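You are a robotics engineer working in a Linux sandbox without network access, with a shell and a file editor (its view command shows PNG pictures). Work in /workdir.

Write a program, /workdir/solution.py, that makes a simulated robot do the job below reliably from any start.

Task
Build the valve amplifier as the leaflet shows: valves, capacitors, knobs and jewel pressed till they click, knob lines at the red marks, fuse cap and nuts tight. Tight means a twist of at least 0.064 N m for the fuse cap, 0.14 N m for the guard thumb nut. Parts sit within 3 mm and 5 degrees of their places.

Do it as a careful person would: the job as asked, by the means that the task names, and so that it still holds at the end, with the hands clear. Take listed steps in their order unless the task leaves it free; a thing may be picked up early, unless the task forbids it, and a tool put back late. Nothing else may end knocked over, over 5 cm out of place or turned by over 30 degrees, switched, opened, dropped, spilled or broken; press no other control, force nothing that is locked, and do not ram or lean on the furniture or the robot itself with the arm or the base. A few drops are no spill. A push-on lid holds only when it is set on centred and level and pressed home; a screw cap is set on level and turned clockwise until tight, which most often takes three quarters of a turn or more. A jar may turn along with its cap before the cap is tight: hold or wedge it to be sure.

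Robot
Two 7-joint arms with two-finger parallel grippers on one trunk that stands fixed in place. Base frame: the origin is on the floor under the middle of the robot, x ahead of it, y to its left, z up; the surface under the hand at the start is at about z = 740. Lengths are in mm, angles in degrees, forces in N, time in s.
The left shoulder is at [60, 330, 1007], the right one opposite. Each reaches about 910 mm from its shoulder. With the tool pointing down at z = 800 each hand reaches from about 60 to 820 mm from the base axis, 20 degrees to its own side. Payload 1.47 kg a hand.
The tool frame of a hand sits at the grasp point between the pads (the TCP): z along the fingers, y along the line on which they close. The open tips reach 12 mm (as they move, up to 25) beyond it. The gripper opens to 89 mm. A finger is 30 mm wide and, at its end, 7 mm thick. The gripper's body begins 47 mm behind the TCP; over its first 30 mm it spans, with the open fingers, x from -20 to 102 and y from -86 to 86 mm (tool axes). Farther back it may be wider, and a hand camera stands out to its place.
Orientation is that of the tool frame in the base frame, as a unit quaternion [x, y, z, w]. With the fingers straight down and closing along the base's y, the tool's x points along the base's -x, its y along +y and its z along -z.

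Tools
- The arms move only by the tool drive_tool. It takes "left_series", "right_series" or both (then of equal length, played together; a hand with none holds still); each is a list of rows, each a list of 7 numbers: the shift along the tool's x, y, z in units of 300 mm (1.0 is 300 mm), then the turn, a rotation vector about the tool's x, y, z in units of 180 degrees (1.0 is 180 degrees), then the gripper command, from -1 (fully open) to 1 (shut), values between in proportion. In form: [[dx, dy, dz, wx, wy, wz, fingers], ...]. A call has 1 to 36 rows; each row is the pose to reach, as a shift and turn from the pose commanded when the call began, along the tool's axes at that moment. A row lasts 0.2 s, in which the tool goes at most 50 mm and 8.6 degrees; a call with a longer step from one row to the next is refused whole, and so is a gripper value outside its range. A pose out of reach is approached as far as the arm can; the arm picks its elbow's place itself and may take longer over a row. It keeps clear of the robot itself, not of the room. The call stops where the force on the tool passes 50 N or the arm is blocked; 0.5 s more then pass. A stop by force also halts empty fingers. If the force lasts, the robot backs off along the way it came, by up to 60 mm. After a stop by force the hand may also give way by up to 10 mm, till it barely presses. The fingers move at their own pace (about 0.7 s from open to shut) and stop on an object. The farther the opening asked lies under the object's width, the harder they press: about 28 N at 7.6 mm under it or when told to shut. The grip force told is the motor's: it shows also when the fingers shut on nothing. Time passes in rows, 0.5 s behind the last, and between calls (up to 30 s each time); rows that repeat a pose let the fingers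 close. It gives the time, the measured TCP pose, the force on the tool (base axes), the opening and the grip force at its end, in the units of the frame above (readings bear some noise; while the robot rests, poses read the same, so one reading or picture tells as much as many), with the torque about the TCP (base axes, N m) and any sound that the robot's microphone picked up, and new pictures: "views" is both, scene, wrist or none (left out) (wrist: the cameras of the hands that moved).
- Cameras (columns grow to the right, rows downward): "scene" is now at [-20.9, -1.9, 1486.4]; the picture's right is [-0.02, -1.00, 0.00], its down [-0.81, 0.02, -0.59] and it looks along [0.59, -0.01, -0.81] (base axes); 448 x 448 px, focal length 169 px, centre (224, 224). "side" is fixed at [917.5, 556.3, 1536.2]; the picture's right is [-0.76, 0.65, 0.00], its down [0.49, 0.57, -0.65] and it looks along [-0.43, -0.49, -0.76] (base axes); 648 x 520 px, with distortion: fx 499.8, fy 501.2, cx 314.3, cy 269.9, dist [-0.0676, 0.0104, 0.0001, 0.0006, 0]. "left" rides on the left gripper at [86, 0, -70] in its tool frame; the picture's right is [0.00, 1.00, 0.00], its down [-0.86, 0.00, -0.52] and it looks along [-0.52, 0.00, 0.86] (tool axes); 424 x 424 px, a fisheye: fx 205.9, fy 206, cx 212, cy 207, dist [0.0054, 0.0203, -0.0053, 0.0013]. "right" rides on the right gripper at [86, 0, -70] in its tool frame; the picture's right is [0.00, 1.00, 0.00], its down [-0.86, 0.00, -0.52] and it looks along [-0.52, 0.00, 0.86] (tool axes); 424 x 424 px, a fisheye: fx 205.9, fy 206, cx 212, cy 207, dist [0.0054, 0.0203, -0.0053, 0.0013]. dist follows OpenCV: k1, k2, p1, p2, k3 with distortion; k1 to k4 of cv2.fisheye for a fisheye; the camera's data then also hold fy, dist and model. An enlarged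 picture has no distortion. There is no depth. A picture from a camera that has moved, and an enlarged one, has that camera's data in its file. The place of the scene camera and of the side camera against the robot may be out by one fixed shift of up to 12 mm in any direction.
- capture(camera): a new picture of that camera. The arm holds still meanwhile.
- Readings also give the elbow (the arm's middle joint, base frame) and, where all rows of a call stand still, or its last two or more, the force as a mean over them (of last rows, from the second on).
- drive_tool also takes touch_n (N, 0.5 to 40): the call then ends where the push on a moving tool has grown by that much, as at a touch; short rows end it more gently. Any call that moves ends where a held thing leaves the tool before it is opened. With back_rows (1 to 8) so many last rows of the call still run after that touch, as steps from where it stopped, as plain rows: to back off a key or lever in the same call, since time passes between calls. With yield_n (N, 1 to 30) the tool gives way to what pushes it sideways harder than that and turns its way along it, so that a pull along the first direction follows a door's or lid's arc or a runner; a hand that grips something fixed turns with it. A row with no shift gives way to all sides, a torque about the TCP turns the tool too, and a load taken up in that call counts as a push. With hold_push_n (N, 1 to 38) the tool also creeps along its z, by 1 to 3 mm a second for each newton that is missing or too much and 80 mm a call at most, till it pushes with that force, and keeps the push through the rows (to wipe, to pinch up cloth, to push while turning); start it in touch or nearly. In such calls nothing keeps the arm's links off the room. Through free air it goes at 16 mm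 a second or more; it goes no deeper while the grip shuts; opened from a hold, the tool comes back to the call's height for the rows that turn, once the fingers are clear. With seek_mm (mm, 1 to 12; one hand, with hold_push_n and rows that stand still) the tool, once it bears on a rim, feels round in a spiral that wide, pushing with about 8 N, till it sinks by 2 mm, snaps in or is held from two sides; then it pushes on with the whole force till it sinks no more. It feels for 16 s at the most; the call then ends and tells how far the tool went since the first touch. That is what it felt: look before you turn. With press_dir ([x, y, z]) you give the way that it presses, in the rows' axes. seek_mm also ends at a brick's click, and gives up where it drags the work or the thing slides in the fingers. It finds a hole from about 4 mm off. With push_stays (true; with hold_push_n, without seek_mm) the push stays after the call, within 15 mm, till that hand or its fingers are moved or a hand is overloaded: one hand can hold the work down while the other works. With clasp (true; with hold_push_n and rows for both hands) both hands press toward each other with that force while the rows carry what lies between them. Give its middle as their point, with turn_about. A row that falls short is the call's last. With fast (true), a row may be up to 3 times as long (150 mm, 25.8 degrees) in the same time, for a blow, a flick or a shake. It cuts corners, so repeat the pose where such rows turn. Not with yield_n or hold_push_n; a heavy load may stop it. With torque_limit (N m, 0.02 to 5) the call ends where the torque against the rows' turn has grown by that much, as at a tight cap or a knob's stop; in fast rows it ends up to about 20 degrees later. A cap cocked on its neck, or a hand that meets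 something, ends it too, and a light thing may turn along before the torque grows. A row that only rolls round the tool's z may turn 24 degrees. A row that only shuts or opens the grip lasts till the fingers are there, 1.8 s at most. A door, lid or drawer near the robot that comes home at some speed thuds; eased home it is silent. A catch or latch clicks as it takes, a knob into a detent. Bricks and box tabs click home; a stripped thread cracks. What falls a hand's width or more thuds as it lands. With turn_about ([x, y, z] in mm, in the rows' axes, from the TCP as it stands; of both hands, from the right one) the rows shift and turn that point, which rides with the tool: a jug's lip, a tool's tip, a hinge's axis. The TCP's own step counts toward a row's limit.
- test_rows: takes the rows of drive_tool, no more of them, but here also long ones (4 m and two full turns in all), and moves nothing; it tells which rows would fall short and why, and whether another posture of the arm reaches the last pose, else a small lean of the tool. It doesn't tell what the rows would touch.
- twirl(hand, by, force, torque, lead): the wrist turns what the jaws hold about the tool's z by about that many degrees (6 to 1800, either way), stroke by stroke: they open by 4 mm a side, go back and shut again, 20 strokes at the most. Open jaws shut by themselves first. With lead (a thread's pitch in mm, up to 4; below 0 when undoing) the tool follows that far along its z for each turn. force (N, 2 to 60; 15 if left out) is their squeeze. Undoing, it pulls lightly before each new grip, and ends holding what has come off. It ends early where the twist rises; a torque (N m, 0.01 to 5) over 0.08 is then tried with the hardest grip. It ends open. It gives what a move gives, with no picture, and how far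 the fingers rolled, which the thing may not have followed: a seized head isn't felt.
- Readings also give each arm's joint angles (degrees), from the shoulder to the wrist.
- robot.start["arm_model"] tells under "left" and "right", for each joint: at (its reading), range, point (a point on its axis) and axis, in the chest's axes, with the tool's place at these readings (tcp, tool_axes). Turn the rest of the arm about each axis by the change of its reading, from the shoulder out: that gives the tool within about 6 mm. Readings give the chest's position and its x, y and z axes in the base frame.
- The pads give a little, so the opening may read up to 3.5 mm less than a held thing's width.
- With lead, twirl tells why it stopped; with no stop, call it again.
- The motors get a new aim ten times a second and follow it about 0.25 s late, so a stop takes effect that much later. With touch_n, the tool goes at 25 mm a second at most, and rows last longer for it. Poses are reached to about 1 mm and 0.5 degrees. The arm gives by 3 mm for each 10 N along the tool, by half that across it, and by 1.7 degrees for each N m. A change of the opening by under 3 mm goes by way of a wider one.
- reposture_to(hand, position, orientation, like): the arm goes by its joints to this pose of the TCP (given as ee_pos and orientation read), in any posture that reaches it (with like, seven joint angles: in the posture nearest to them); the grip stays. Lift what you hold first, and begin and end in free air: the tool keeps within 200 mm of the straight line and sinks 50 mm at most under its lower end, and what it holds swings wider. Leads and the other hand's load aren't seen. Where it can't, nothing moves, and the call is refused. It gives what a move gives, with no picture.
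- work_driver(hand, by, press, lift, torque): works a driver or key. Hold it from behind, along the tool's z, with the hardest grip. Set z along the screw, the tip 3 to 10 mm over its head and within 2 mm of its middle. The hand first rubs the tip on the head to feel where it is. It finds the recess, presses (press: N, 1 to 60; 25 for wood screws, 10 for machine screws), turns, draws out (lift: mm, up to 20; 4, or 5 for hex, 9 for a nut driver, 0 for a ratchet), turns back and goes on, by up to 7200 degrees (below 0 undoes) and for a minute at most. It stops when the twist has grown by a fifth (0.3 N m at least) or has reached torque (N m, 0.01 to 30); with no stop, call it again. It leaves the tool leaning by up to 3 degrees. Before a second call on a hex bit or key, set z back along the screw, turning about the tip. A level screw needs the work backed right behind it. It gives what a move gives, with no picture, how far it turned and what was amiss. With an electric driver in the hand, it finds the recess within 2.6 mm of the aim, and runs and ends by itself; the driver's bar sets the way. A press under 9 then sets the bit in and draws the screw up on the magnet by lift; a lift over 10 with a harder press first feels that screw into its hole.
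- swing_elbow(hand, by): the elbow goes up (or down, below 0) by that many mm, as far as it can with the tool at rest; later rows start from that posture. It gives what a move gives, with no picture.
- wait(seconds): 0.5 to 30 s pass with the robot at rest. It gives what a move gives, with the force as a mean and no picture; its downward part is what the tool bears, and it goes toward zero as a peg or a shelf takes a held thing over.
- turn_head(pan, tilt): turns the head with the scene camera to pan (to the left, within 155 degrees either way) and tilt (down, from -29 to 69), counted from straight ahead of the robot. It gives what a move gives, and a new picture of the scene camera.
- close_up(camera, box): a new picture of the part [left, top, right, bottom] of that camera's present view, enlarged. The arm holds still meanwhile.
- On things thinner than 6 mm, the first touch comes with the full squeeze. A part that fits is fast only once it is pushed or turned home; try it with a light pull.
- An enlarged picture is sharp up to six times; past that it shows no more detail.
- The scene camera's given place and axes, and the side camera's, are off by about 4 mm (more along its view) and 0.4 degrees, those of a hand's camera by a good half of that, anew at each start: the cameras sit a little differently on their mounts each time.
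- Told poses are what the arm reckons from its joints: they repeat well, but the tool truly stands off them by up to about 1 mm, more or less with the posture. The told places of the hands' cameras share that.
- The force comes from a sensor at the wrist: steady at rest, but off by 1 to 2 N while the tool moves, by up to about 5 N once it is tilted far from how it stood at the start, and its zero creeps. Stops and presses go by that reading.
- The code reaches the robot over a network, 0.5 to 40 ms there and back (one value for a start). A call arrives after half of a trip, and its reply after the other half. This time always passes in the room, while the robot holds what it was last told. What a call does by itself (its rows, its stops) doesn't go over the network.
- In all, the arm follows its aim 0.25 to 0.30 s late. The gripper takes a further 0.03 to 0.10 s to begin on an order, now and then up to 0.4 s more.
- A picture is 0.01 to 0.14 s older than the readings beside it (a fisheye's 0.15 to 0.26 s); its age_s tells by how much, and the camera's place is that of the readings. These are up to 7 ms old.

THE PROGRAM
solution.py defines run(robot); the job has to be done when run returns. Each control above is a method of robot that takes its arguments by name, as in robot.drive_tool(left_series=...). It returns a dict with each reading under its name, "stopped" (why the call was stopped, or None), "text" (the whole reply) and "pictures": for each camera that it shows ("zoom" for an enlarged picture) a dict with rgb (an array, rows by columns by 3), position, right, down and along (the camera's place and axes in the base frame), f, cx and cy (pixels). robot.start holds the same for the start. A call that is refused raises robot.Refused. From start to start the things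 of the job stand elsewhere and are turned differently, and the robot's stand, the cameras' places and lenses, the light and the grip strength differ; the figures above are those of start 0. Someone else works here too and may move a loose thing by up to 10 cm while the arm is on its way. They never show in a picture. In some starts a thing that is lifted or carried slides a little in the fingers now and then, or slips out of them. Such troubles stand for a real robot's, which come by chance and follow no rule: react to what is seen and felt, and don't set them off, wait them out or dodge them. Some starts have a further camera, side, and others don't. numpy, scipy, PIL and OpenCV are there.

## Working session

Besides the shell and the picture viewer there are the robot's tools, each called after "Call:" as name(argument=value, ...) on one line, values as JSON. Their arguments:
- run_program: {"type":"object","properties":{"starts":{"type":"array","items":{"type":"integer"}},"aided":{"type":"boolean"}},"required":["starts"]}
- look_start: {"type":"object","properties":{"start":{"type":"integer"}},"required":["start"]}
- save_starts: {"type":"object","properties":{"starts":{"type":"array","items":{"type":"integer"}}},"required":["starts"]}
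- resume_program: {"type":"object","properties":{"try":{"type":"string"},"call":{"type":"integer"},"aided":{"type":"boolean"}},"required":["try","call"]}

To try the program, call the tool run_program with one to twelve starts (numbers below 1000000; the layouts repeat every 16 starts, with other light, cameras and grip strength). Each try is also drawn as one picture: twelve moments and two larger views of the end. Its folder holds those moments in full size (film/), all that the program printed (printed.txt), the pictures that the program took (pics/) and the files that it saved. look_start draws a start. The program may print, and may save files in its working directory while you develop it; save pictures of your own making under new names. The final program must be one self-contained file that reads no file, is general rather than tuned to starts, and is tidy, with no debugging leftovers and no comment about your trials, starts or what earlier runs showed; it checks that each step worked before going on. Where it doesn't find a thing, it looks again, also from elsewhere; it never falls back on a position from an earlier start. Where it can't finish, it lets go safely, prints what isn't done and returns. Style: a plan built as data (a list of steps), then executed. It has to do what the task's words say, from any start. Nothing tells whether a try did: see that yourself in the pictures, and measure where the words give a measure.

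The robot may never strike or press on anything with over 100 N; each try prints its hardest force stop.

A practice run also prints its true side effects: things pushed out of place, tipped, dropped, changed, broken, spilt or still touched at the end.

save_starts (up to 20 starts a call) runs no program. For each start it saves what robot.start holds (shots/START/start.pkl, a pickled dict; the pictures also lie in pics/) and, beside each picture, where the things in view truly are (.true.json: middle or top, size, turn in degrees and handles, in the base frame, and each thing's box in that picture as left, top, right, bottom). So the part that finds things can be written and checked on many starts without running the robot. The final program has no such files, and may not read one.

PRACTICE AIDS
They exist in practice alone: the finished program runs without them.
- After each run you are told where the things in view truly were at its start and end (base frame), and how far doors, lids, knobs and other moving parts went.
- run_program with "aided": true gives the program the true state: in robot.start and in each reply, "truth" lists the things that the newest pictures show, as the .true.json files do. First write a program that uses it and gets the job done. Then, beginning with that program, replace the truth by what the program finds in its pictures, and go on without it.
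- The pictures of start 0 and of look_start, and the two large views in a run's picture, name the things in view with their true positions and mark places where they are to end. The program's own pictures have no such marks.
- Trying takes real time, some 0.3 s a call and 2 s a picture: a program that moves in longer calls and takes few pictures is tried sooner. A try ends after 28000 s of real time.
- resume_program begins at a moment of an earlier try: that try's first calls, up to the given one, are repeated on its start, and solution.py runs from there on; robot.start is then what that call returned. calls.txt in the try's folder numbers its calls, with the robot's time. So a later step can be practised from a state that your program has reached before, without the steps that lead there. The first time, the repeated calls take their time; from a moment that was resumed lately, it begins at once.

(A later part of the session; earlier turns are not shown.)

```bash
cd /workdir && sed -n 1,420p src/i_work.py
```

```text
# ---------------------------------------------------------------- the work

SURVEY = [(410, 500, 12), (410, 300, 12), (410, 100, 12), (595, 100, 12), (595, 300, 12), (595, 500, 12),
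          (760, 500, 23), (760, 300, 23), (760, 100, 23)]


class Builder:
    """Finds the things on the table and fits the parts."""

    def __init__(self, robot):
        readings = dict(robot.start)
        self.hands = [Hand(robot, readings, side) for side in ('right', 'left')]
        self.troubles = Trouble, robot.Refused
        self.bench = self.tray_home = None
        self.survey_shifts = cycle((0, 50, -50))

    # ---- looking

    def park(self, hand):
        goal = downward((300, hand.sign * 560, 1080), hand.sign * 40)
        if span(hand.pose[:3, 3], goal[:3, 3]) > 30:
            hand.travel(goal)

    def use(self, hand):
        """Clears the other arm out of this one's way."""
        for other in self.hands:
            if other is not hand:
                self.park(other)

    def survey(self):
        """Pictures of the whole table from above, each time from other places. After a fall its near edge is added."""
        views, aside = [], next(self.survey_shifts)
        for hand, (x, y, lean) in product(self.hands, SURVEY):
            self.use(hand)
            hand.opening = 0
            hand.travel(camera_at((x, hand.sign * y + aside, 1140), 0, lean))
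            rows = [x + 400 * np.tan(np.radians(lean - 12))]
            if self.bench and self.bench.upset and x == SURVEY[0][0]:
                rows.append(x - 150)
            views += [hand.picture((row, hand.sign * y + aside + side, TABLE), 150)
                      for row, side in product(rows, (-110, 110))]
        return views

    def view_from(self, hand, target, side, height=1030.0, slant=22.0):
        """Brings the camera to look down on a target, from behind it or that far round to the side."""
        yaw = bearing(target - hand.shoulder) + side
        eye = target + (height - target[2]) * (UP + np.tan(np.radians(slant)) * heading(yaw))
        self.use(hand)
        hand.travel(camera_at(eye, yaw, 0))

    def calibrate(self, chassis, views):
        """Looks at the chassis from several sides, which tells where it is and how the cameras sit on the hands."""
        views = list(views)
        for hand, side in product(self.hands[::-1], (-150, -75, 0, 75)):
            hand.camera = CAMERA_MOUNT.copy()
            self.view_from(hand, apply(chassis, DECK * UP), side * hand.sign)
            views += [hand.picture(apply(chassis, (x, -5, DECK)), 85) for x in (-60, 60)]
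        chassis = fit(CHASSIS, chassis, views, (9, 9, 0, 0, 0, 3), WIDE, hands=self.hands)
        log('calibrated', chassis[:3, 3], yaw_of(chassis), [support(CHASSIS, chassis, [v for v in views if v.hand is h]) for h in self.hands], [((inverse(CAMERA_MOUNT) @ h.camera)[:3, 3], turn_of(inverse(CAMERA_MOUNT) @ h.camera)) for h in self.hands])
        if support(CHASSIS, chassis, views) < 0.6:
            raise Trouble('the chassis is not found')
        return chassis

    def take_stock(self):
        """Finds out where everything is."""
        views = self.survey()
        if self.bench:
            self.locate_chassis(views)
        else:
            self.bench = Bench(self.calibrate(search_flat(CHASSIS, views, 0)[0], views))
        self.bench.update(views)

    def refit_chassis(self, views, spread, windows):
        """Corrects the chassis' pose by pictures. Tells whether they bear it out."""
        bench = self.bench
        for view, part in product(views, bench.parts):
            if part is view.hand.load:
                view.hide(apply(view.tool @ view.hand.grip, part.kind.shape.surface()))
            elif part.seated:
                view.hide(part.points())
        pose = fit(CHASSIS, bench.chassis, views, (spread, spread, 0, 0, 0, spread / 5), windows)
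        found = support(CHASSIS, pose, views) > 0.5
        log('chassis', (pose - bench.chassis)[:3, 3], round(wrap(yaw_of(pose) - yaw_of(bench.chassis)), 2), 'support', round(support(CHASSIS, pose, views), 2))
        if found:
            bench.move_chassis(pose)
        return found

    def locate_chassis(self, views):
        """Finds the chassis in these pictures, where it was or elsewhere."""
        before = self.bench.chassis
        for pose in [before, *search_flat(CHASSIS, views, 0)]:
            self.bench.move_chassis(pose)
            if self.refit_chassis([view.copy() for view in views], 9, WIDE):
                return
        self.bench.move_chassis(before)
        self.bench.stale = True
        raise Trouble('the chassis is not found')

    def find_chassis(self):
        """Looks for the chassis round the place where it was, with an empty hand."""
        views, middle = [], apply(self.bench.chassis, DECK * UP)
        hand = min(self.hands, key=lambda hand: (bool(hand.load), span(hand.pose[:3, 3], middle)))
        for side in (-60, 60):
            self.view_from(hand, middle, side, height=1130, slant=5)
            views.append(hand.picture(middle, 210))
        self.locate_chassis(views)

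    def sight_chassis(self, hand, seat):
        """Checks where the chassis is before the load goes to its seat; the plate is held aside to see past it."""
        views = []
        for aside in (-110, 110) if hand.load.kind is PLATE else (0,):
            hand.travel(seat @ shift(y=aside) @ inverse(hand.grip))
            views.append(hand.picture(seat[:3, 3], 130))
        if not self.refit_chassis(views, 4, CLOSE):
            self.find_chassis()
            self.use(hand)

    # ---- drawing things into reach

    def drag(self, hand, tool, width, way):
        """Takes hold of something that stands on the table and slides it. Tells how far it went."""
        log('drag', hand.side, tool[:3, 3], width, way)
        self.use(hand)
        hand.opening = min(width + 2 * PLAY, OPEN)
        hand.travel(tool)
        try:
            self.close_in(hand, tool, width, 45)
        except Trouble:
            self.bench.stale = True
            raise
        start = hand.pose
        hand.nudge(way, step=6, rest=2)
        gone = (hand.pose - start)[:3, 3] * (1, 1, 0)
        self.let_go(hand, min(width + 2 * PLAY, OPEN), 45)
        return gone

    def draw_chassis(self):
        """Slides the chassis to where the hands can do their work."""
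        bench = self.bench
        way = chassis_way(bench, self.hands, 25 if any(part.seated for part in bench.parts) else 10)
        if way.any():
            hand, tool, width = plan_chassis_drag(bench, self.hands, way)
            bench.move_chassis(shift(*self.drag(hand, tool, width, way)) @ bench.chassis)
            self.find_chassis()

    def slide_tray(self, way):
        self.drag(*plan_tray_drag(self.bench, self.hands, way), way)
        self.bench.stale = True

    def draw_tray(self):
        """Slides the plate's tray to where a hand reaches the plate. Tells whether there was need to."""
        way = tray_way(self.bench, self.hands)
        if way.any():
            if self.tray_home is None:
                self.tray_home = self.bench.trays[0][:3, 3]
            self.slide_tray(way)
        return way.any()

    def return_tray(self):
        """Slides the plate's tray toward where it stood. Tells whether it is back there."""
        way = np.zeros(3) if self.tray_home is None else self.tray_home - self.bench.trays[0][:3, 3]
        if np.linalg.norm(way) < 20:
            return True
        self.slide_tray(way)
        return False

    # ---- taking parts and setting them down

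    def close_in(self, hand, tool, width, depth):
        """Goes in along the fingers and shuts them on something of this width."""
        hand.go(tool @ shift(z=-depth))
        try:
            hand.go(tool, step=5, rest=1, touch_n=8)
            hand.set_opening(0)
            if not max(width - 4.5, width / 2) < hand.width < width + 2.5:
                raise Trouble(f'the fingers shut to {hand.width} mm instead of {width} mm')
        except Trouble:
            self.let_go(hand, width + PLAY, depth)
            raise

    def let_go(self, hand, opening, depth):
        hand.load = None
        hand.set_opening(opening)
        hand.move(hand.pose @ shift(z=-depth), step=15)

    def choose(self, step):
        """The part to move next, with the step if it is that step's part and not just in the way."""
        bench = self.bench
        parts = sorted(bench.loose(step.kind), key=lambda part: (len(bench.missed(part)), part.middle[0]))
        for part in parts:
            if plan_transfer(bench, self.hands, part, step):
                return part, step
        for part in parts:
            if blocker := blocker_of(bench, self.hands, part):
                return blocker, None
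        if not parts:
            bench.misses, bench.stale = [], True
            raise Trouble(f'no {step.kind.name} is found')
        self.give_up(parts[0], np.eye(4), 'is out of reach')

    def give_up(self, part, tool, reason):
        """Notes that this tool pose failed to take a part, and has the part looked for anew."""
        self.bench.misses.append((part, tool))
        self.bench.lose(part)
        raise Trouble(f'the {part.kind.name} {reason}')

    def approach(self, part, step):
        """Plans how to move a part, and brings the hand over it."""
        transfer = plan_transfer(self.bench, self.hands, part, step)
        if not transfer:
            self.give_up(part, np.eye(4), 'is out of reach')
        self.use(transfer.hand)
        transfer.hand.opening = transfer.width + PLAY
        transfer.hand.travel(part.pose @ inverse(transfer.grip))
        return transfer

    def inspect(self, part, hand):
        """Pictures of a loose part from as many sides as it takes to tell its pose. Also tells whether they do."""
        kind, views, sides = part.kind, [], [hand.roll(hand.pose)]
        for look in range(4):
            if look:
                sides.append(max((-135, -70, 0, 70, 135), key=lambda side: abs(wrap(np.subtract(sides, side))).min()))
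                self.view_from(hand, part.middle, sides[-1])
            views.append(hand.picture(part.middle, max(kind.shape.size) / 2 + 20))
            if part.tumbled and look < 2:
                continue
            if part.tumbled:
                part.find_attitude(views, self.bench.floor_under(part.middle))
            before = part.pose  # dev
            seen, marked = part.refit(views, CLOSE, 0.3) > 0.3, kind.mark and part.upright
            log('confirm', kind.name, (part.pose - before)[:3, 3], 'support', round(support(kind.shape, part.pose, views), 2), part.pose[:3, 3])
            if look and not seen:
                self.give_up(part, np.eye(4), 'is not where it was seen')
            if seen and (look or part.upright and not marked) and (not marked or part.find_mark(views)):
                return views, True
        return views, False

    def pick(self, part, step):
        """Takes a part and lifts it a little. One whose mark does not show is taken to be set down in the open."""
        views, known = self.inspect(part, self.approach(part, step).hand)
        for _ in range(3):
            transfer = self.approach(part, step if known else None)
            hand, shape, tool = transfer.hand, part.kind.shape, part.pose @ inverse(transfer.grip)
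            log('transfer', part.kind.name, hand.side, transfer.to_seat, round(transfer.cost, 1), 'lean', round(180 - tilt_of(tool)), round(180 - tilt_of(transfer.grip)), transfer.goal[:3, 3])
            depth = max(-apply(inverse(tool), part.points())[:, 2].min() + tip_reach(transfer.width) + 12, 20)
            hand.go(tool @ shift(z=-depth), rest=2)
            views.append(hand.picture(part.middle, max(shape.size) / 2 + 15))
            before = part.pose  # dev
            part.refit(views, CLOSE, 0.3)
            if part.kind.mark and part.upright:
                part.find_mark(views)
            log('confirm last', part.kind.name, (part.pose - before)[:3, 3], round(wrap(yaw_of(part.pose) - yaw_of(before)), 1), 'support', round(support(shape, part.pose, views[-1:]), 2))
            if support(shape, part.pose, views[-1:]) < 0.2 and part.refit(views[-1:], CLOSE, 0.4) < 0.4:
                self.give_up(part, tool, 'is not where it was seen')
            if angle_between(part.pose @ inverse(transfer.grip), tool) < 30:
                break
        else:
            self.give_up(part, tool, 'does not show which way it faces')
        try:
            self.close_in(hand, part.pose @ inverse(transfer.grip), transfer.width, depth)
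        except Trouble as trouble:
            self.give_up(part, tool, f'is not in the grip: {trouble}')
        hand.load, hand.grip = part, inverse(hand.pose) @ part.pose
        hand.grip = shift(y=-apply(inverse(hand.pose), part.middle)[1]) @ hand.grip
        hand.go(shift(z=25) @ hand.pose, step=8)
        return transfer

    def put_down(self, hand, goal):
        """Lowers the load onto a free spot till it or the fingers touch, and lets go."""
        part = hand.load
        hand.travel(goal @ inverse(hand.grip))
        hand.go(shift(z=60) @ goal @ inverse(hand.grip), step=25)
        self.lower(hand, shift(z=25) @ goal, 3)
        hand.nudge(-34 * UP, step=1, touch_n=3)
        if np.linalg.norm((hand.held - goal)[:3, 3]) > 30:
            raise Trouble(f'the {part.kind.name} does not get down to its spot')
        part.pose = shift(z=goal[2, 3] - hand.held[2, 3]) @ hand.held
        self.let_go(hand, hand.width + 2 * PLAY, 55)

    # ---- fitting parts

    def lower(self, hand, goal, step):
        """Lowers the load to this pose. Backs off if it touches sooner, as it does when it has slid in the fingers."""
        if hand.move(goal @ inverse(hand.grip), step, rest=2, touch_n=3) and not hand.clicked:
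            hand.nudge(2 * step * UP + 2 * UP, rest=2)

    def follow_slide(self, hand, view):
        """Corrects the grip if the picture shows clearly that the load has slid in the fingers."""
        def shown(grip):
            return support(hand.load.kind.shape, view.tool @ grip, [view])

        best = max((shift(x, 0, z) @ hand.grip for x, z in product(range(-9, 10), range(-4, 13))), key=shown)
        if shown(best) > max(shown(hand.grip) + 0.15, 0.45):
            log('slid', (best - hand.grip)[:3, 3], shown(best), shown(hand.grip))
            hand.grip = best

    def align(self, hand, goal):
        """Brings the load as exactly over this pose as the arm can."""
        hand.go(shift(z=(hand.held - goal)[2, 3]) @ goal @ inverse(hand.grip), rest=2)
        for _ in range(3):
            error = (goal - hand.held)[:3, 3] * (1, 1, 0)
            if abs(error).max() < 0.55:
                break
            hand.nudge(error * (abs(error) >= 0.55), rest=2)
        log('aligned', (hand.held - goal)[:3, 3], turn_of(hand.held @ inverse(goal)))

    def sink(self, hand, level, limit, rest_force):
        """Lowers the load's foot to this height, giving way sideways. Ends early at a click or at this push."""
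        for count in range(60):
            force, way = hand.force - rest_force, hand.held[2, 3] - level
            log('   sink', round(hand.held[2, 3] - TABLE, 1), force)
            if way < 0.3 or force[2] > limit or hand.clicked:
                break
            aside = np.clip(0.3 * force * (abs(force) > 0.7), -0.8, 0.8) * (1, 1, 0)
            if abs(force[:2]).max() > 2 + 0.2 * force[2] and count % 3 < 2:
                hand.nudge(aside, rest=1)
            elif way > 12 and np.linalg.norm(force) < 1.5:
                hand.nudge(aside - min(way - 6, 30) * UP, step=1.5, rest=1, touch_n=4)
            else:
                hand.nudge(aside - 1.5 * UP, rest=1)

    def enter(self, hand, mouth, limit, rest_force):
        """Lowers the load into its seat's mouth. If it bears on the rim, lifts it and tries a little to the side."""
        spots, wish = [np.array(spot) for spot in product(range(-2, 3), range(-2, 3), [0])], np.zeros(3)
        for _ in range(13):
            spots.sort(key=lambda spot: span(spot, wish) + 0.6 * np.linalg.norm(spot))
            self.align(hand, shift(*spots.pop(0)) @ mouth)
            self.sink(hand, mouth[2, 3] - 4, 2, rest_force)
            touch = hand.held[2, 3]
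            self.sink(hand, mouth[2, 3] - 4, limit, rest_force)
            if hand.clicked or hand.held[2, 3] < max(mouth[2, 3] - 3.5, touch - 2):
                return
            wish = (hand.held - mouth)[:3, 3] + np.clip((hand.force - rest_force) / 1.5, -1, 1)
            log('feel', (hand.held - mouth)[:3, 3], hand.force - rest_force)
            hand.nudge((4 + 0.7 * limit) * UP, rest=1)
        raise Trouble(f'the {hand.load.kind.name} does not go into its seat')

    def seat(self, transfer, step):
        """Brings the part over its seat, takes aim, and puts it home."""
        hand, part, bench = transfer.hand, transfer.hand.load, self.bench
        home, level = inverse(bench.chassis) @ transfer.goal, transfer.goal[2, 3]
        bite = part.kind.shape.size[2] - part.kind.tips

        def goal(lift):
            return shift(z=lift) @ bench.chassis @ home

        self.sight_chassis(hand, goal(step.entry))
        hand.travel(goal(step.entry + HOVER) @ inverse(hand.grip))
        hand.sounds.clear()
        self.lower(hand, goal(step.entry + HOVER), 3)
        rest_force = hand.force
        view = hand.picture(goal(step.entry)[:3, 3], 70)
        if step.kind is PLATE:
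            self.follow_slide(hand, view)
        self.refit_chassis([view], 1, CLOSE[3:])
        log_load(self, hand)
        self.lower(hand, goal(step.entry + 2.5), 1)
        if not hand.clicked:
            self.enter(hand, goal(step.entry), min(step.push, 9), rest_force)
        self.sink(hand, level - 4, step.push, rest_force)
        if step.rock:
            hand.drive([turn(z=step.rock * way) for way in (0.5, 1, 1, 1, 0, -1, -1, -1, -1, 0, 1, 1, 1, 1, 0.5, 0, 0)])
            self.sink(hand, level - 4, step.push + 4, rest_force)
        log('entered', (hand.held - goal(0))[:3, 3])
        if step.twist:
            self.screw(hand, step.twist, transfer.width, level)
        elif not hand.clicked if step.click else hand.held[2, 3] > level + 0.6 * bite:
            raise Trouble(f'the {step.kind.name} does not go home')
        log('seated', (hand.held - goal(0))[:3, 3], turn_of(hand.held @ inverse(goal(0))), hand.sounds)
        part.pose = goal(0)
        self.let_go(hand, transfer.width + PLAY, max(bite + 10, 25))
        if step.click and not hand.clicked:
            raise Trouble(f'the {step.kind.name} came off again')
        if step.kind is PLATE:
            self.check_place(hand, part)
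        part.seated = True
        log_after(self, hand, part, step)

    def check_place(self, hand, part):
        """Looks whether a part lies where it was let go. The plate can tip in the fingers without being felt."""
        place = part.middle
        self.view_from(hand, place, 0, height=1130, slant=5)
        seen = part.refit([hand.picture(place, 150)], CLOSE, 0.25) > 0.25
        log('check', part.middle - place, part.refit([hand.picture(place, 150)], CLOSE, 0.25))
        if not seen or span(part.middle, place) > 5:
            raise Trouble(f'the {part.kind.name} is not in its place')

    def screw(self, hand, twist, width, level):
        """Turns the load clockwise, stroke by stroke, down toward this height till it takes this twist."""
        name, points = hand.load.kind.name, self.bench.obstacles(hand.load)
        hold = shift(*(hand.held - hand.pose)[:2, 3], level - hand.held[2, 3]) @ hand.pose

        def room(way, most):
            fits = [strain(hand, hold @ turn(z=way * angle), width, points, 0) < 15 for angle in range(10, most, 10)]
            return 10 * (fits + [False]).index(False)

        def takes(torque, step, **options):
            """Takes a new grip and makes one stroke. Tells whether the twist rose to this torque."""
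            hand.set_opening(width + PLAY)
            for lift in (2, 0):
                hand.move(hold @ turn(z=-back) @ shift(z=-lift), rest=1)
            hand.set_opening(0)
            stopped = hand.spin(min(back + ahead, 33 * step), step, rest=2, torque_limit=torque, **options)
            log('twist', round(torque, 3), round(turn_of(inverse(hold) @ hand.pose)[2] + back), hand.read('gripper_force'), stopped)
            return 'torque' in (stopped or '')

        ahead, snug = room(1, 100), 0.5 * twist + 0.025
        back = room(-1, 180 - ahead)
        log('room', back, ahead)
        hand.spin(ahead, 6, rest=2, torque_limit=snug, hold_push_n=3)
        for _ in range(3600 // max(back + ahead, 60)):
            if takes(snug, 6, hold_push_n=3) and takes(twist + 0.02, 3):
                takes(1.25 * twist + 0.03, 3)
                return
        if hand.nudge(12 * UP, step=1, touch_n=6):
            self.let_go(hand, width + PLAY, 30)
            raise Defeat(f'the {name} is on its thread but does not get tight')
        raise Trouble(f'the {name} does not take its thread')

    def install(self, step):
```

```bash
cd /workdir && sed -n 420,470p src/i_work.py; cat src/j_main.py; cat src/g_bench.py; cat dv.sh; cat dev/main.py dev/m_slip.py dev/m_drop.py dev/m_flip.py
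```

```text
    def install(self, step):
        """Brings a step's part nearer to being fitted. Tells whether it is fitted now."""
        self.draw_chassis()
        if step.kind is PLATE and self.draw_tray():
            return False
        transfer = self.pick(*self.choose(step))
        if transfer.to_seat:
            self.seat(transfer, step)
        else:
            self.put_down(transfer.hand, transfer.goal)
        return transfer.to_seat

    # ---- getting over troubles

    def free_hand(self, hand, attempt):
        """Gets a hand clear and sets its load down: on a free spot, else where it came from, else just there."""
        if hand.dropped:
            self.bench.lose(hand.load)
            hand.load = None
        if hand.load and attempt > 1:
            self.bench.lose(hand.load)
            hand.load = None
            hand.nudge((TABLE - hand.pose[2, 3]) * UP, step=8, touch_n=4)
            self.let_go(hand, hand.width + 2 * PLAY, 55)
        elif hand.load:
            self.use(hand)
            rest = plan_rest(self.bench, hand.load, [(0, hand, hand.grip, hand.width)])
            self.put_down(hand, rest.goal if rest and not attempt and hand.load.kind is not PLATE else hand.load.pose)
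        hand.rise()

    def recover(self):
        for hand, attempt in product(self.hands, range(4)):
            with suppress(*self.troubles):
                self.free_hand(hand, attempt)

    def persist(self, work, *arguments):
        """Repeats a piece of work till it tells that it is done, looking anew whenever things have moved."""
        for _ in range(14):
            try:
                log('STEP', [a.kind.name for a in arguments], self.hands[0].readings['clock'])
                if not self.bench or self.bench.stale:
                    self.take_stock()
                if work(*arguments):
                    return
            except self.troubles as trouble:
                print(f'starting over: {trouble}')
                log('TROUBLE', trouble)
                self.recover()
        raise Defeat('it did not work after many tries')


def run(robot):
    builder = Builder(robot)
    assembly = [(f'fit a {step.kind.name}', builder.install, step) for step in PLAN]
    tidying = [('put the tray back', builder.return_tray)]
    for tasks in assembly, tidying:
        try:
            while tasks:
                builder.persist(*tasks[0][1:])
                tasks.pop(0)
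        except Defeat as defeat:
            print(f'Giving up: {defeat}. Not done:', ', '.join(task[0] for task in tasks))
            builder.recover()
    for hand in builder.hands:
        with suppress(*builder.troubles):
            builder.park(hand)
    if not assembly:
        print('The amplifier is built.')
# ---------------------------------------------------------------- what is where

WIDE = (12, 9, 9, 6, 6, 4, 3, 2, 1.5, 1)
CLOSE = (6, 4, 3, 2, 1.5, 1)


@dataclass(eq=False)
class Part:
    """A part and its pose. tumbled tells that it may have fallen, and lie any way up."""
    kind: Kind
    pose: np.ndarray
    seated: bool = False
    tumbled: bool = False

    @property
    def middle(self):
        return apply(self.pose, UP * self.kind.shape.size[2] / 2)

    @property
    def upright(self):
        return tilt_of(self.pose) < 30

    @property
    def lying(self):
        return 30 <= tilt_of(self.pose) < 150

    def points(self):
        return apply(self.pose, self.kind.shape.surface())

    def footprint(self, margin):
        x, y, z = self.kind.shape.size
        if self.lying:
            return within(standing(*self.middle, bearing(self.pose[:3, 2])), (z, x), margin)
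        return span(GRID, self.middle) < x / 2 + margin if self.kind.round else within(self.pose, (x, y), margin)

    def foot_shown(self, pose, views):
        return self.kind.foot(pose, views) if self.kind.foot else 0.0

    def refit(self, views, windows, least):
        """Tells how well these pictures bear the part out, and corrects its pose if that is more than the least.

        A lying part may point either way, and the plate looks much the same some slots along.
        Both may also rest with one end on something.
        """
        shape, free = self.kind.shape, self.lying or not self.kind.round
        poses, views = [self.pose], showing(views, self.points()) or views[:1]
        if self.lying:
            poses.append(self.pose @ shift(z=shape.sections[0][1] + shape.size[2]) @ turn(y=180))
        poses = [fit(shape, pose, views, (5, 5, 0.15, 0, 0, 8 * free), windows) for pose in poses]
        if self.kind is PLATE:
            poses = [poses[0] @ shift(x=slots * SLOT_PITCH) for slots in range(-4, 5)]
        pose = max(poses, key=lambda pose: support(shape, pose, views) + self.foot_shown(pose, views))
        found = support(shape, pose, views)
        if len(views) > 1 and found < 0.6 and (self.kind is PLATE or self.lying):
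            propped = fit(shape, pose, views, (8, 8, 10, 10, 10, 8), np.geomspace(3 + max(shape.size) / 12, 2, 10))
            if (rival := support(shape, propped, views) - 0.1) > found:
                found, pose = rival, propped
        if found > least:
            self.pose = pose
        return found

    def find_attitude(self, views, floor):
        """Finds out whether a round part stands on this floor, on its foot or its top, or lies on it."""
        shape, place = self.kind.shape, np.array([*self.middle[:2], floor])
        poses = [self.pose, shift(*place)] + [shift(*place + shape.size[2] * UP) @ turn(y=180)] * bool(self.kind.foot)
        poses += [lying(shape, place + shape.size[0] / 2 * UP, direction) for direction in range(0, 180, 30)]
        rivals = [Part(self.kind, pose) for pose in poses]
        log('attitudes', *[f'{r.refit(views, WIDE, 0):.2f}{r.foot_shown(r.pose, views):+.2f}@{tilt_of(r.pose):.0f}' for r in [Part(self.kind, pose) for pose in poses]])
        self.pose = max(rivals, key=lambda rival: rival.refit(views, WIDE, 0)
                        + rival.foot_shown(rival.pose, views) / 2).pose

    def find_mark(self, views):
        """Turns the pose till its mark lies on that in the pictures. Tells whether one of them shows it clearly."""
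        angles = np.arange(-180, 180, 2)
        scores = np.array([[support(self.kind.mark, self.pose @ turn(z=angle), [view]) for view in views]
                           for angle in angles])
        total = scores.sum(1)
        off = wrap(angles - angles[total.argmax()])
        weights = np.maximum(total - total.max() / 2, 0) * (abs(off) < 15) + 1e-9
        if (best := scores.max(initial=0)) > 0.15:
            self.pose = self.pose @ turn(z=angles[total.argmax()] + np.average(off, weights=weights))
        return best > 0.33


def best_flat(shape, views, floor):
    poses = [fit(shape, pose, views, (9, 9, 0, 0, 0, 3), (8, 6, 4, 3, 2)) for pose in search_flat(shape, views, floor)]
    return max(poses, key=lambda pose: support(shape, pose, views))


class Bench:
    """The chassis, the trays, the parts, and the clutter round them.

    misses holds the parts that were not there for the fingers, each with the tool pose that tried to take it.
    stale tells that something is no longer where it was seen, and upset that something may have fallen.
    """

    def __init__(self, chassis):
        self.chassis, self.trays, self.clutter = chassis, [], None
        self.parts, self.misses, self.stale, self.upset = [], [], True, False

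    def update(self, views):
        """Finds the trays, the clutter and the loose parts in pictures of the whole table.

        The clearest parts are taken first, and unless something has fallen the upright before the lying.
        """
        self.trays = [best_flat(shape, views, 0) for shape in TRAYS]
        self.parts = [part for part in self.parts if part.seated or part.refit(views, (3, 2), 0.4) > 0.4]
        bare, deck = bare_table(views), [view.copy() for view in views if self.upset]
        for view, part in product(deck, self.parts):
            view.hide(part.points())
        for kind in (PLATE, COVER):
            self.find(kind, views, 0.25, deck=deck)
        self.clutter = self.unknown(bare)
        for view in views:
            view.hide(apply(self.chassis, corners((-135, 135, -92, 92, 30, DECK))))
        for kind in () if self.upset else KINDS:
            self.find(kind, views, 0.45, margin=12)
        for least, kind in product((0.36, 0.25), KINDS):
            self.find(kind, views, least, on_side=True, deck=deck)
        self.clutter, self.stale = self.unknown(bare), False

    def unknown(self, bare):
        """The large patches that are neither bare table nor a known thing."""
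        known = within(self.chassis, CHASSIS.size, 12) | (self.floors(12) > 0) | self.taken(20)
        patches = cv2.morphologyEx(np.uint8(~(bare | known)), cv2.MORPH_CLOSE, disc(21))
        _, labels, sizes, _ = cv2.connectedComponentsWithStats(cv2.morphologyEx(patches, cv2.MORPH_OPEN, disc(18)))
        return (labels > 0) & (sizes[labels, cv2.CC_STAT_AREA] * CELL ** 2 > 8000) & ~known

    def missing(self, kind):
        return sum(step.kind is kind for step in PLAN) - sum(part.kind is kind for part in self.parts)

    def loose(self, kind):
        return [part for part in self.parts if part.kind is kind and not part.seated]

    def lose(self, part):
        """Forgets a part that is not where it was taken to be."""
        self.parts.remove(part)
        self.stale = self.upset = True

    def missed(self, part):
        """The tool poses that failed to take a part of this kind at this place."""
        return [tool for old, tool in self.misses if old.kind is part.kind and span(old.middle, part.middle) < 15]

    def move_chassis(self, pose):
        for part in self.parts:
            if part.seated:
                part.pose = pose @ inverse(self.chassis) @ part.pose
        self.chassis = pose

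    def floors(self, margin=0.0):
        """The height over the table of what a part would stand on."""
        return TRAY_FLOOR * np.any([within(pose, shape.size, margin) for shape, pose in zip(TRAYS, self.trays)], 0)

    def floor_under(self, point):
        return TABLE + (DECK if within(self.chassis, CHASSIS.size, 0, point) else self.floors()[cell_of(point)])

    def taken(self, margin):
        return np.any([part.footprint(margin) for part in self.parts] + [np.zeros(GRID.shape[:2], bool)], 0)

    def candidates(self, kind, views, margin, on_side):
        """Poses in which the pictures may show a part of this kind, away from the clutter and from the known parts."""
        shape = kind.shape
        if kind is PLATE:
            return [pose for floor in (PLATE_RAILS, TRAY_FLOOR, 0) for pose in search_flat(shape, views, floor, 2)]
        if not kind.round:
            return [shift(z=self.floor_under(pose[:3, 3]) - pose[2, 3]) @ pose
                    for pose in search_flat(shape, views, TRAY_FLOOR / 2)]
        allowed = ~(self.taken(3) | within(self.chassis, CHASSIS.size, 5))
        allowed &= (cv2.dilate(np.uint8(self.clutter), disc(margin)) == 0) | (self.floors() > 0)
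        poses = search_round(shape, views, self.floors(), allowed, 16)
        if on_side and (kind.tall or self.upset):
            for outline, region in (shape, self.floors(-8) > 0), (kind.on_wood or shape, self.floors(8) == 0):
                poses += search_round(outline, views, self.floors(), allowed & region, 8, on_side=True)
        return poses

    def candidates_on_deck(self, kind, views):
        """Poses in which the pictures may show a part of this kind that has fallen on the chassis."""
        if not kind.round:
            return [pose for pose in search_flat(kind.shape, views, DECK)
                    if within(self.chassis, CHASSIS.size, 0, pose[:3, 3])]
        allowed = within(self.chassis, CHASSIS.size) & ~self.taken(3)
        return [pose for on_side in (False, True)
                for pose in search_round(kind.shape, views, DECK * allowed, allowed, 8, on_side)]

    def doubt(self, part):
        """What speaks against a part being there: that the fingers missed it, or that it is far from the work."""
        work = zip([CHASSIS, *TRAYS], [self.chassis, *self.trays])
        gap = min(beyond(pose, shape.size, part.middle) for shape, pose in work)
        return 0.08 * len(self.missed(part)) + max(gap - 150, 0) / 1000

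    def find(self, kind, views, least, margin=0, on_side=False, deck=()):
        """Adds the missing parts of a kind that have this support. deck holds the pictures to search the deck in."""
        if not self.missing(kind):
            return
        found = [(Part(kind, pose), views) for pose in self.candidates(kind, views, margin, on_side)]
        found += [(Part(kind, pose), deck) for pose in self.candidates_on_deck(kind, deck)] if deck else []
        scored = [(part.refit(seen, (6, 4, 3, 2)[kind.round:], least) - self.doubt(part), part, seen)
                  for part, seen in found]
        log('cands', kind.name, least, *[f'{s:.2f}{p.middle.round().astype(int)}{tilt_of(p.pose):.0f}' for s, p, _ in sorted(scored, key=lambda e: -e[0])[:4]])
        for score, part, seen in sorted(scored, key=lambda entry: -entry[0]):
            if score > least and self.missing(kind) and not self.taken(2)[cell_of(part.middle)]:
                if kind.mark and part.upright:
                    part.find_mark(showing(seen, part.middle[None]))
                part.tumbled = self.upset and kind.round
                self.parts.append(part)
                log('found', kind.name, round(score, 2), part.middle, 'up' if part.upright else 'lying', round(tilt_of(part.pose)))

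    def clutter_points(self):
        """The clutter, taken to rise away from the robot as the leaflet does."""
        depth = np.zeros(GRID.shape[:2])
        for row, cells in enumerate(self.clutter & np.maximum.accumulate(~self.clutter)):
            depth[row] = (depth[row - 1] + CELL) * cells
        points = GRID + np.minimum(10 + 1.8 * depth, 280)[..., None] * UP
        return points[::2, ::2][depth[::2, ::2] > 0]

    def obstacles(self, *without):
        """Points on all things but these parts."""
        points = [apply(self.chassis, CHASSIS_POINTS), self.clutter_points()]
        for shape, pose in zip(TRAYS, self.trays):
            shell = box_points(shape.size, 4)
            points += [apply(pose, shell[~within(np.eye(4), shape.size, -1, shell)]),
                       apply(pose, box_points((*shape.size[:2], TRAY_FLOOR), 12))]
        return np.concatenate(points + [part.points() for part in self.parts if part not in without])

    def free(self, cleared=False):
        """How far each place on the table is from anything outside the cleared places."""
        empty = ~(self.clutter | self.taken(0) | (self.floors() > 0) | within(self.chassis, CHASSIS.size)) | cleared
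        return CELL * cv2.distanceTransform(np.pad(np.uint8(empty), 1), cv2.DIST_L2, 5)[1:-1, 1:-1]

    def seat(self, step, facing=0.0):
        return self.chassis @ standing(*step.seat, facing)


#!/bin/bash
# dev build: ./dv.sh [state.pkl] [last]
cd /workdir; (cat src/[a-i]_*.py dev/debug.py; echo "RESUME='$1'; LAST=${2:-99}"; cat ${3:-dev/main.py}) > solution.py; python3 -m py_compile solution.py
def run(robot):
    b=B[0]=Builder(robot);first=0
    try:
        if RESUME: first=load_state(b,RESUME)
        else:
            b.persist(lambda: True)
        for k,step in enumerate(PLAN):
            if k<first or k>=LAST: continue
            save_state(b,k);b.persist(b.install,step)
        save_state(b,98)
        if LAST>17: b.persist(b.return_tray)
        save_state(b,99)
    except Exception:
        log(traceback.format_exc());print(traceback.format_exc()[-300:])
    b.recover()
    for h in b.hands: b.park(h)
def truth_of(b,kind):
    seen={}
    for t in b.hands[0].readings.get('truth') or []:
        if kind.name in t['name']: seen[str(np.round(t['centre']))]=t['tilt']
    return seen
def run(robot):
    b=B[0]=Builder(robot);rng=np.random.default_rng(int(abs(robot.start['left_ee_pos'][1])*10+abs(robot.start['right_ee_pos'][0])*1000)+SALT)
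    real_seat=b.seat;todo=[]
    def screw(hand,twist,width,level):
        for _ in range(2): hand.spin(40,6,rest=2,hold_push_n=3)
        if hand.load.kind is FUSE_CAP: return
    b.screw=screw
    def seat(t,step):
        if not todo: return real_seat(t,step)
        todo.pop();h=t.hand;goal=h.above(t.goal@inverse(h.grip));way=np.zeros(3)
        if rng.random()<.4: h.go(shift(z=rng.uniform(.3,1)*h.headroom(h.pose))@h.pose)
        else:
            h.rise();d=(goal-h.pose)[:3,3]*(1,1,0);f=rng.uniform(0,1);way=unit(d)*rng.uniform(0,22)*(f<.85)
            h.go(h.drawn_in(shift(*d*f-way*4)@h.pose))
        p0=h.pose;rows=[];load=h.load;h.load=None
        for i in range(1,7):
            s=inverse(p0)@shift(*way*min(i,5))@p0
            rows.append([*(s[:3,3]/300).tolist(),0,0,0,1.0 if i<2 else float(1-2*min(t.width+8,OPEN)/OPEN)])
        h.opening=t.width+8;h.call('drive_tool',**{h.side+'_series':rows});h.load=load
        log('DROP',step.kind.name,h.held[:3,3],way,'over deck' if within(b.bench.chassis,CHASSIS.size,0,h.held[:3,3]) else '')
        h.set_opening(0)
    b.seat=seat
    try:
        b.persist(lambda: True)
        for k,step in enumerate(list(PLAN)):
            if k>=LAST: continue
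            save_state(b,k);todo[:]=[1]*(rng.random()<CHANCE.get(step.kind.name,0));n=len(todo)
            try:
                b.persist(b.install,step)
                if n: log('RECOVERED',step.kind.name)
            except Defeat as e:
                log('DEFEAT',step.kind.name,e);PLAN.remove(step);b.bench.parts=[p for p in b.bench.parts if p.seated or p.kind is not step.kind];b.bench.stale=True;b.bench.misses=[]
        save_state(b,99)
    except Exception:
        log(traceback.format_exc());print(traceback.format_exc()[-300:])
    b.recover()
    for h in b.hands: b.park(h)
SALT=0
CHANCE={'capacitor':.2,'transformer cover':.2,'small valve':.25,'large valve':.2,'fuse':.4,'fuse cap':.45,'jewel':.45,'knob':.1,'sleeve':.3,'guard plate':0,'thumb nut':.3}
_persist=Builder.persist
def persist(self,work,*arguments):
    misses=0
    for _ in range(14):
        try:
            log('STEP',[a.kind.name for a in arguments],self.hands[0].readings['clock'])
            if not self.bench or self.bench.stale:
                if self.bench: log('SURVEY',_N[0]);save_state(self,1000+_N[0])
                self.take_stock()
                if arguments: log('TRUTH',{str(np.round(t['centre'])):t['tilt'] for f in sorted(os.listdir('shots'))[-48:] for t in pickle.load(open('shots/'+f,'rb'))['truth'] or [] if t['name'].endswith(arguments[0].kind.name)})
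            if work(*arguments): return
        except self.troubles as trouble:
            log('TROUBLE',trouble);self.recover()
            misses+='not where' in str(trouble) or 'is found' in str(trouble) or 'out of reach' in str(trouble)
            if misses>3: break
    raise Defeat('many tries')
Builder.persist=persist
def auto_state(robot):
    import glob
    for f in sorted(glob.glob('/workdir/runs/*/state*.pkl'))[::-1]:
        n=pickle.load(open(f,'rb'))['n']
        for l in open(os.path.dirname(f)+'/calls.txt'):
            w=l.split()
            if w and w[0]==str(n) and abs(float(w[1])-robot.start['clock'])<0.06: log('state',f);return f
def run(robot):
    b=B[0]=Builder(robot);rng=np.random.default_rng(int(robot.start['clock']*10))
    try:
        k=load_state(b,auto_state(robot));bench=b.bench
        kinds=[CAPACITOR,SMALL_VALVE,LARGE_VALVE,KNOB,NUT,JEWEL] if k<3 else [SMALL_VALVE,LARGE_VALVE,FUSE_CAP,KNOB,SLEEVE,NUT] if k<7 else [FUSE,FUSE_CAP,JEWEL,KNOB,SLEEVE,NUT]
        deck=set(rng.permutation(6)[:3])
        for n,kind in enumerate(kinds):
            part=bench.loose(kind)[0]
            try:
                t=b.pick(part,None);h=t.hand;h.rise()
                spot=apply(bench.chassis,(rng.uniform(-90,90),rng.uniform(-60,40),0)) if n in deck else t.goal[:3,3]
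                way=heading(rng.uniform(0,360))*rng.uniform(15,30)
                start=downward((0,0,1000),bearing(spot-h.shoulder),0 if kind.tall and rng.random()<.5 else rng.uniform(25,45))
                start=shift(*(spot-(start@h.grip)[:3,3]-6.5*way)*(1,1,0))@start
                h.travel(shift(z=-100)@start);p0=h.pose;h.load=None;bench.parts.remove(part)
                rows=[]
                for i in range(1,8):
                    s=inverse(p0)@shift(*way*i)@p0
                    rows.append([*(s[:3,3]/300).tolist(),0,0,0,1.0 if i<3 else -0.2])
                h.opening=53;h.call('drive_tool',**{h.side+'_series':rows})
                log('DROP',kind.name,n in deck,spot)
            except Trouble as e:
                log('TROUBLE',e);b.recover()
        bench.stale=True;bench.upset=True
        save_state(b,k);log('SURVEY',_N[0]);b.survey()
    except Exception:
        log(traceback.format_exc());print(traceback.format_exc()[-300:])
def auto_state(robot):
    import glob
    for f in sorted(glob.glob('/workdir/runs/*/state*.pkl'))[::-1]:
        n=pickle.load(open(f,'rb'))['n']
        for l in open(os.path.dirname(f)+'/calls.txt'):
            w=l.split()
            if w and w[0]==str(n) and abs(float(w[1])-robot.start['clock'])<0.06: log('state',f);return f
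def looks(b,part,hand,name):
    for side in (0,-100,100):
        hand.opening=40;b.view_from(hand,part.middle,side);hand.picture(part.middle,33)
        log('LOOK',part.kind.name,name,_N[0]);pickle.dump((KINDS.index(part.kind),part.pose,name),open(f'shots/{_N[0]:04d}.part','wb'))
    T=[x for x in pickle.load(open(f'shots/{_N[0]:04d}.pkl','rb'))['truth'] if part.kind.name in x['name'] and span(x['centre'],part.middle)<60]
    log('RESULT',part.kind.name,name,[(np.array(x['centre'])-part.middle,x['tilt']) for x in T],round(tilt_of(part.pose)))
def run(robot):
    global plan_transfer
    b=B[0]=Builder(robot);real=plan_transfer
    def tricked(bench,hands,part,step=None):
        F=shift(z=part.kind.shape.size[2])@turn(y=180);true=part.pose;part.pose=true@F
        t=real(bench,hands,part);part.pose=true
        if t: t.grip=t.grip@inverse(F);t.goal=t.goal@inverse(F)
        return t
    try:
        k=load_state(b,auto_state(robot));bench=b.bench;bench.upset=False
        for kind in [JEWEL,NUT,FUSE_CAP,KNOB]:
            part=bench.loose(kind)[0]
            try:
                for name in ('side','inverted','side2','upright'):
                    plan_transfer=tricked if name in('side','inverted') else real
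                    t0=time.process_time();t=b.pick(part,None);b.put_down(t.hand,t.goal);log('cpu',time.process_time()-t0)
                    looks(b,part,t.hand,name)
            except Trouble as e:
                log('TROUBLE',e);b.recover()
    except Exception:
        log(traceback.format_exc());print(traceback.format_exc()[-300:])
```

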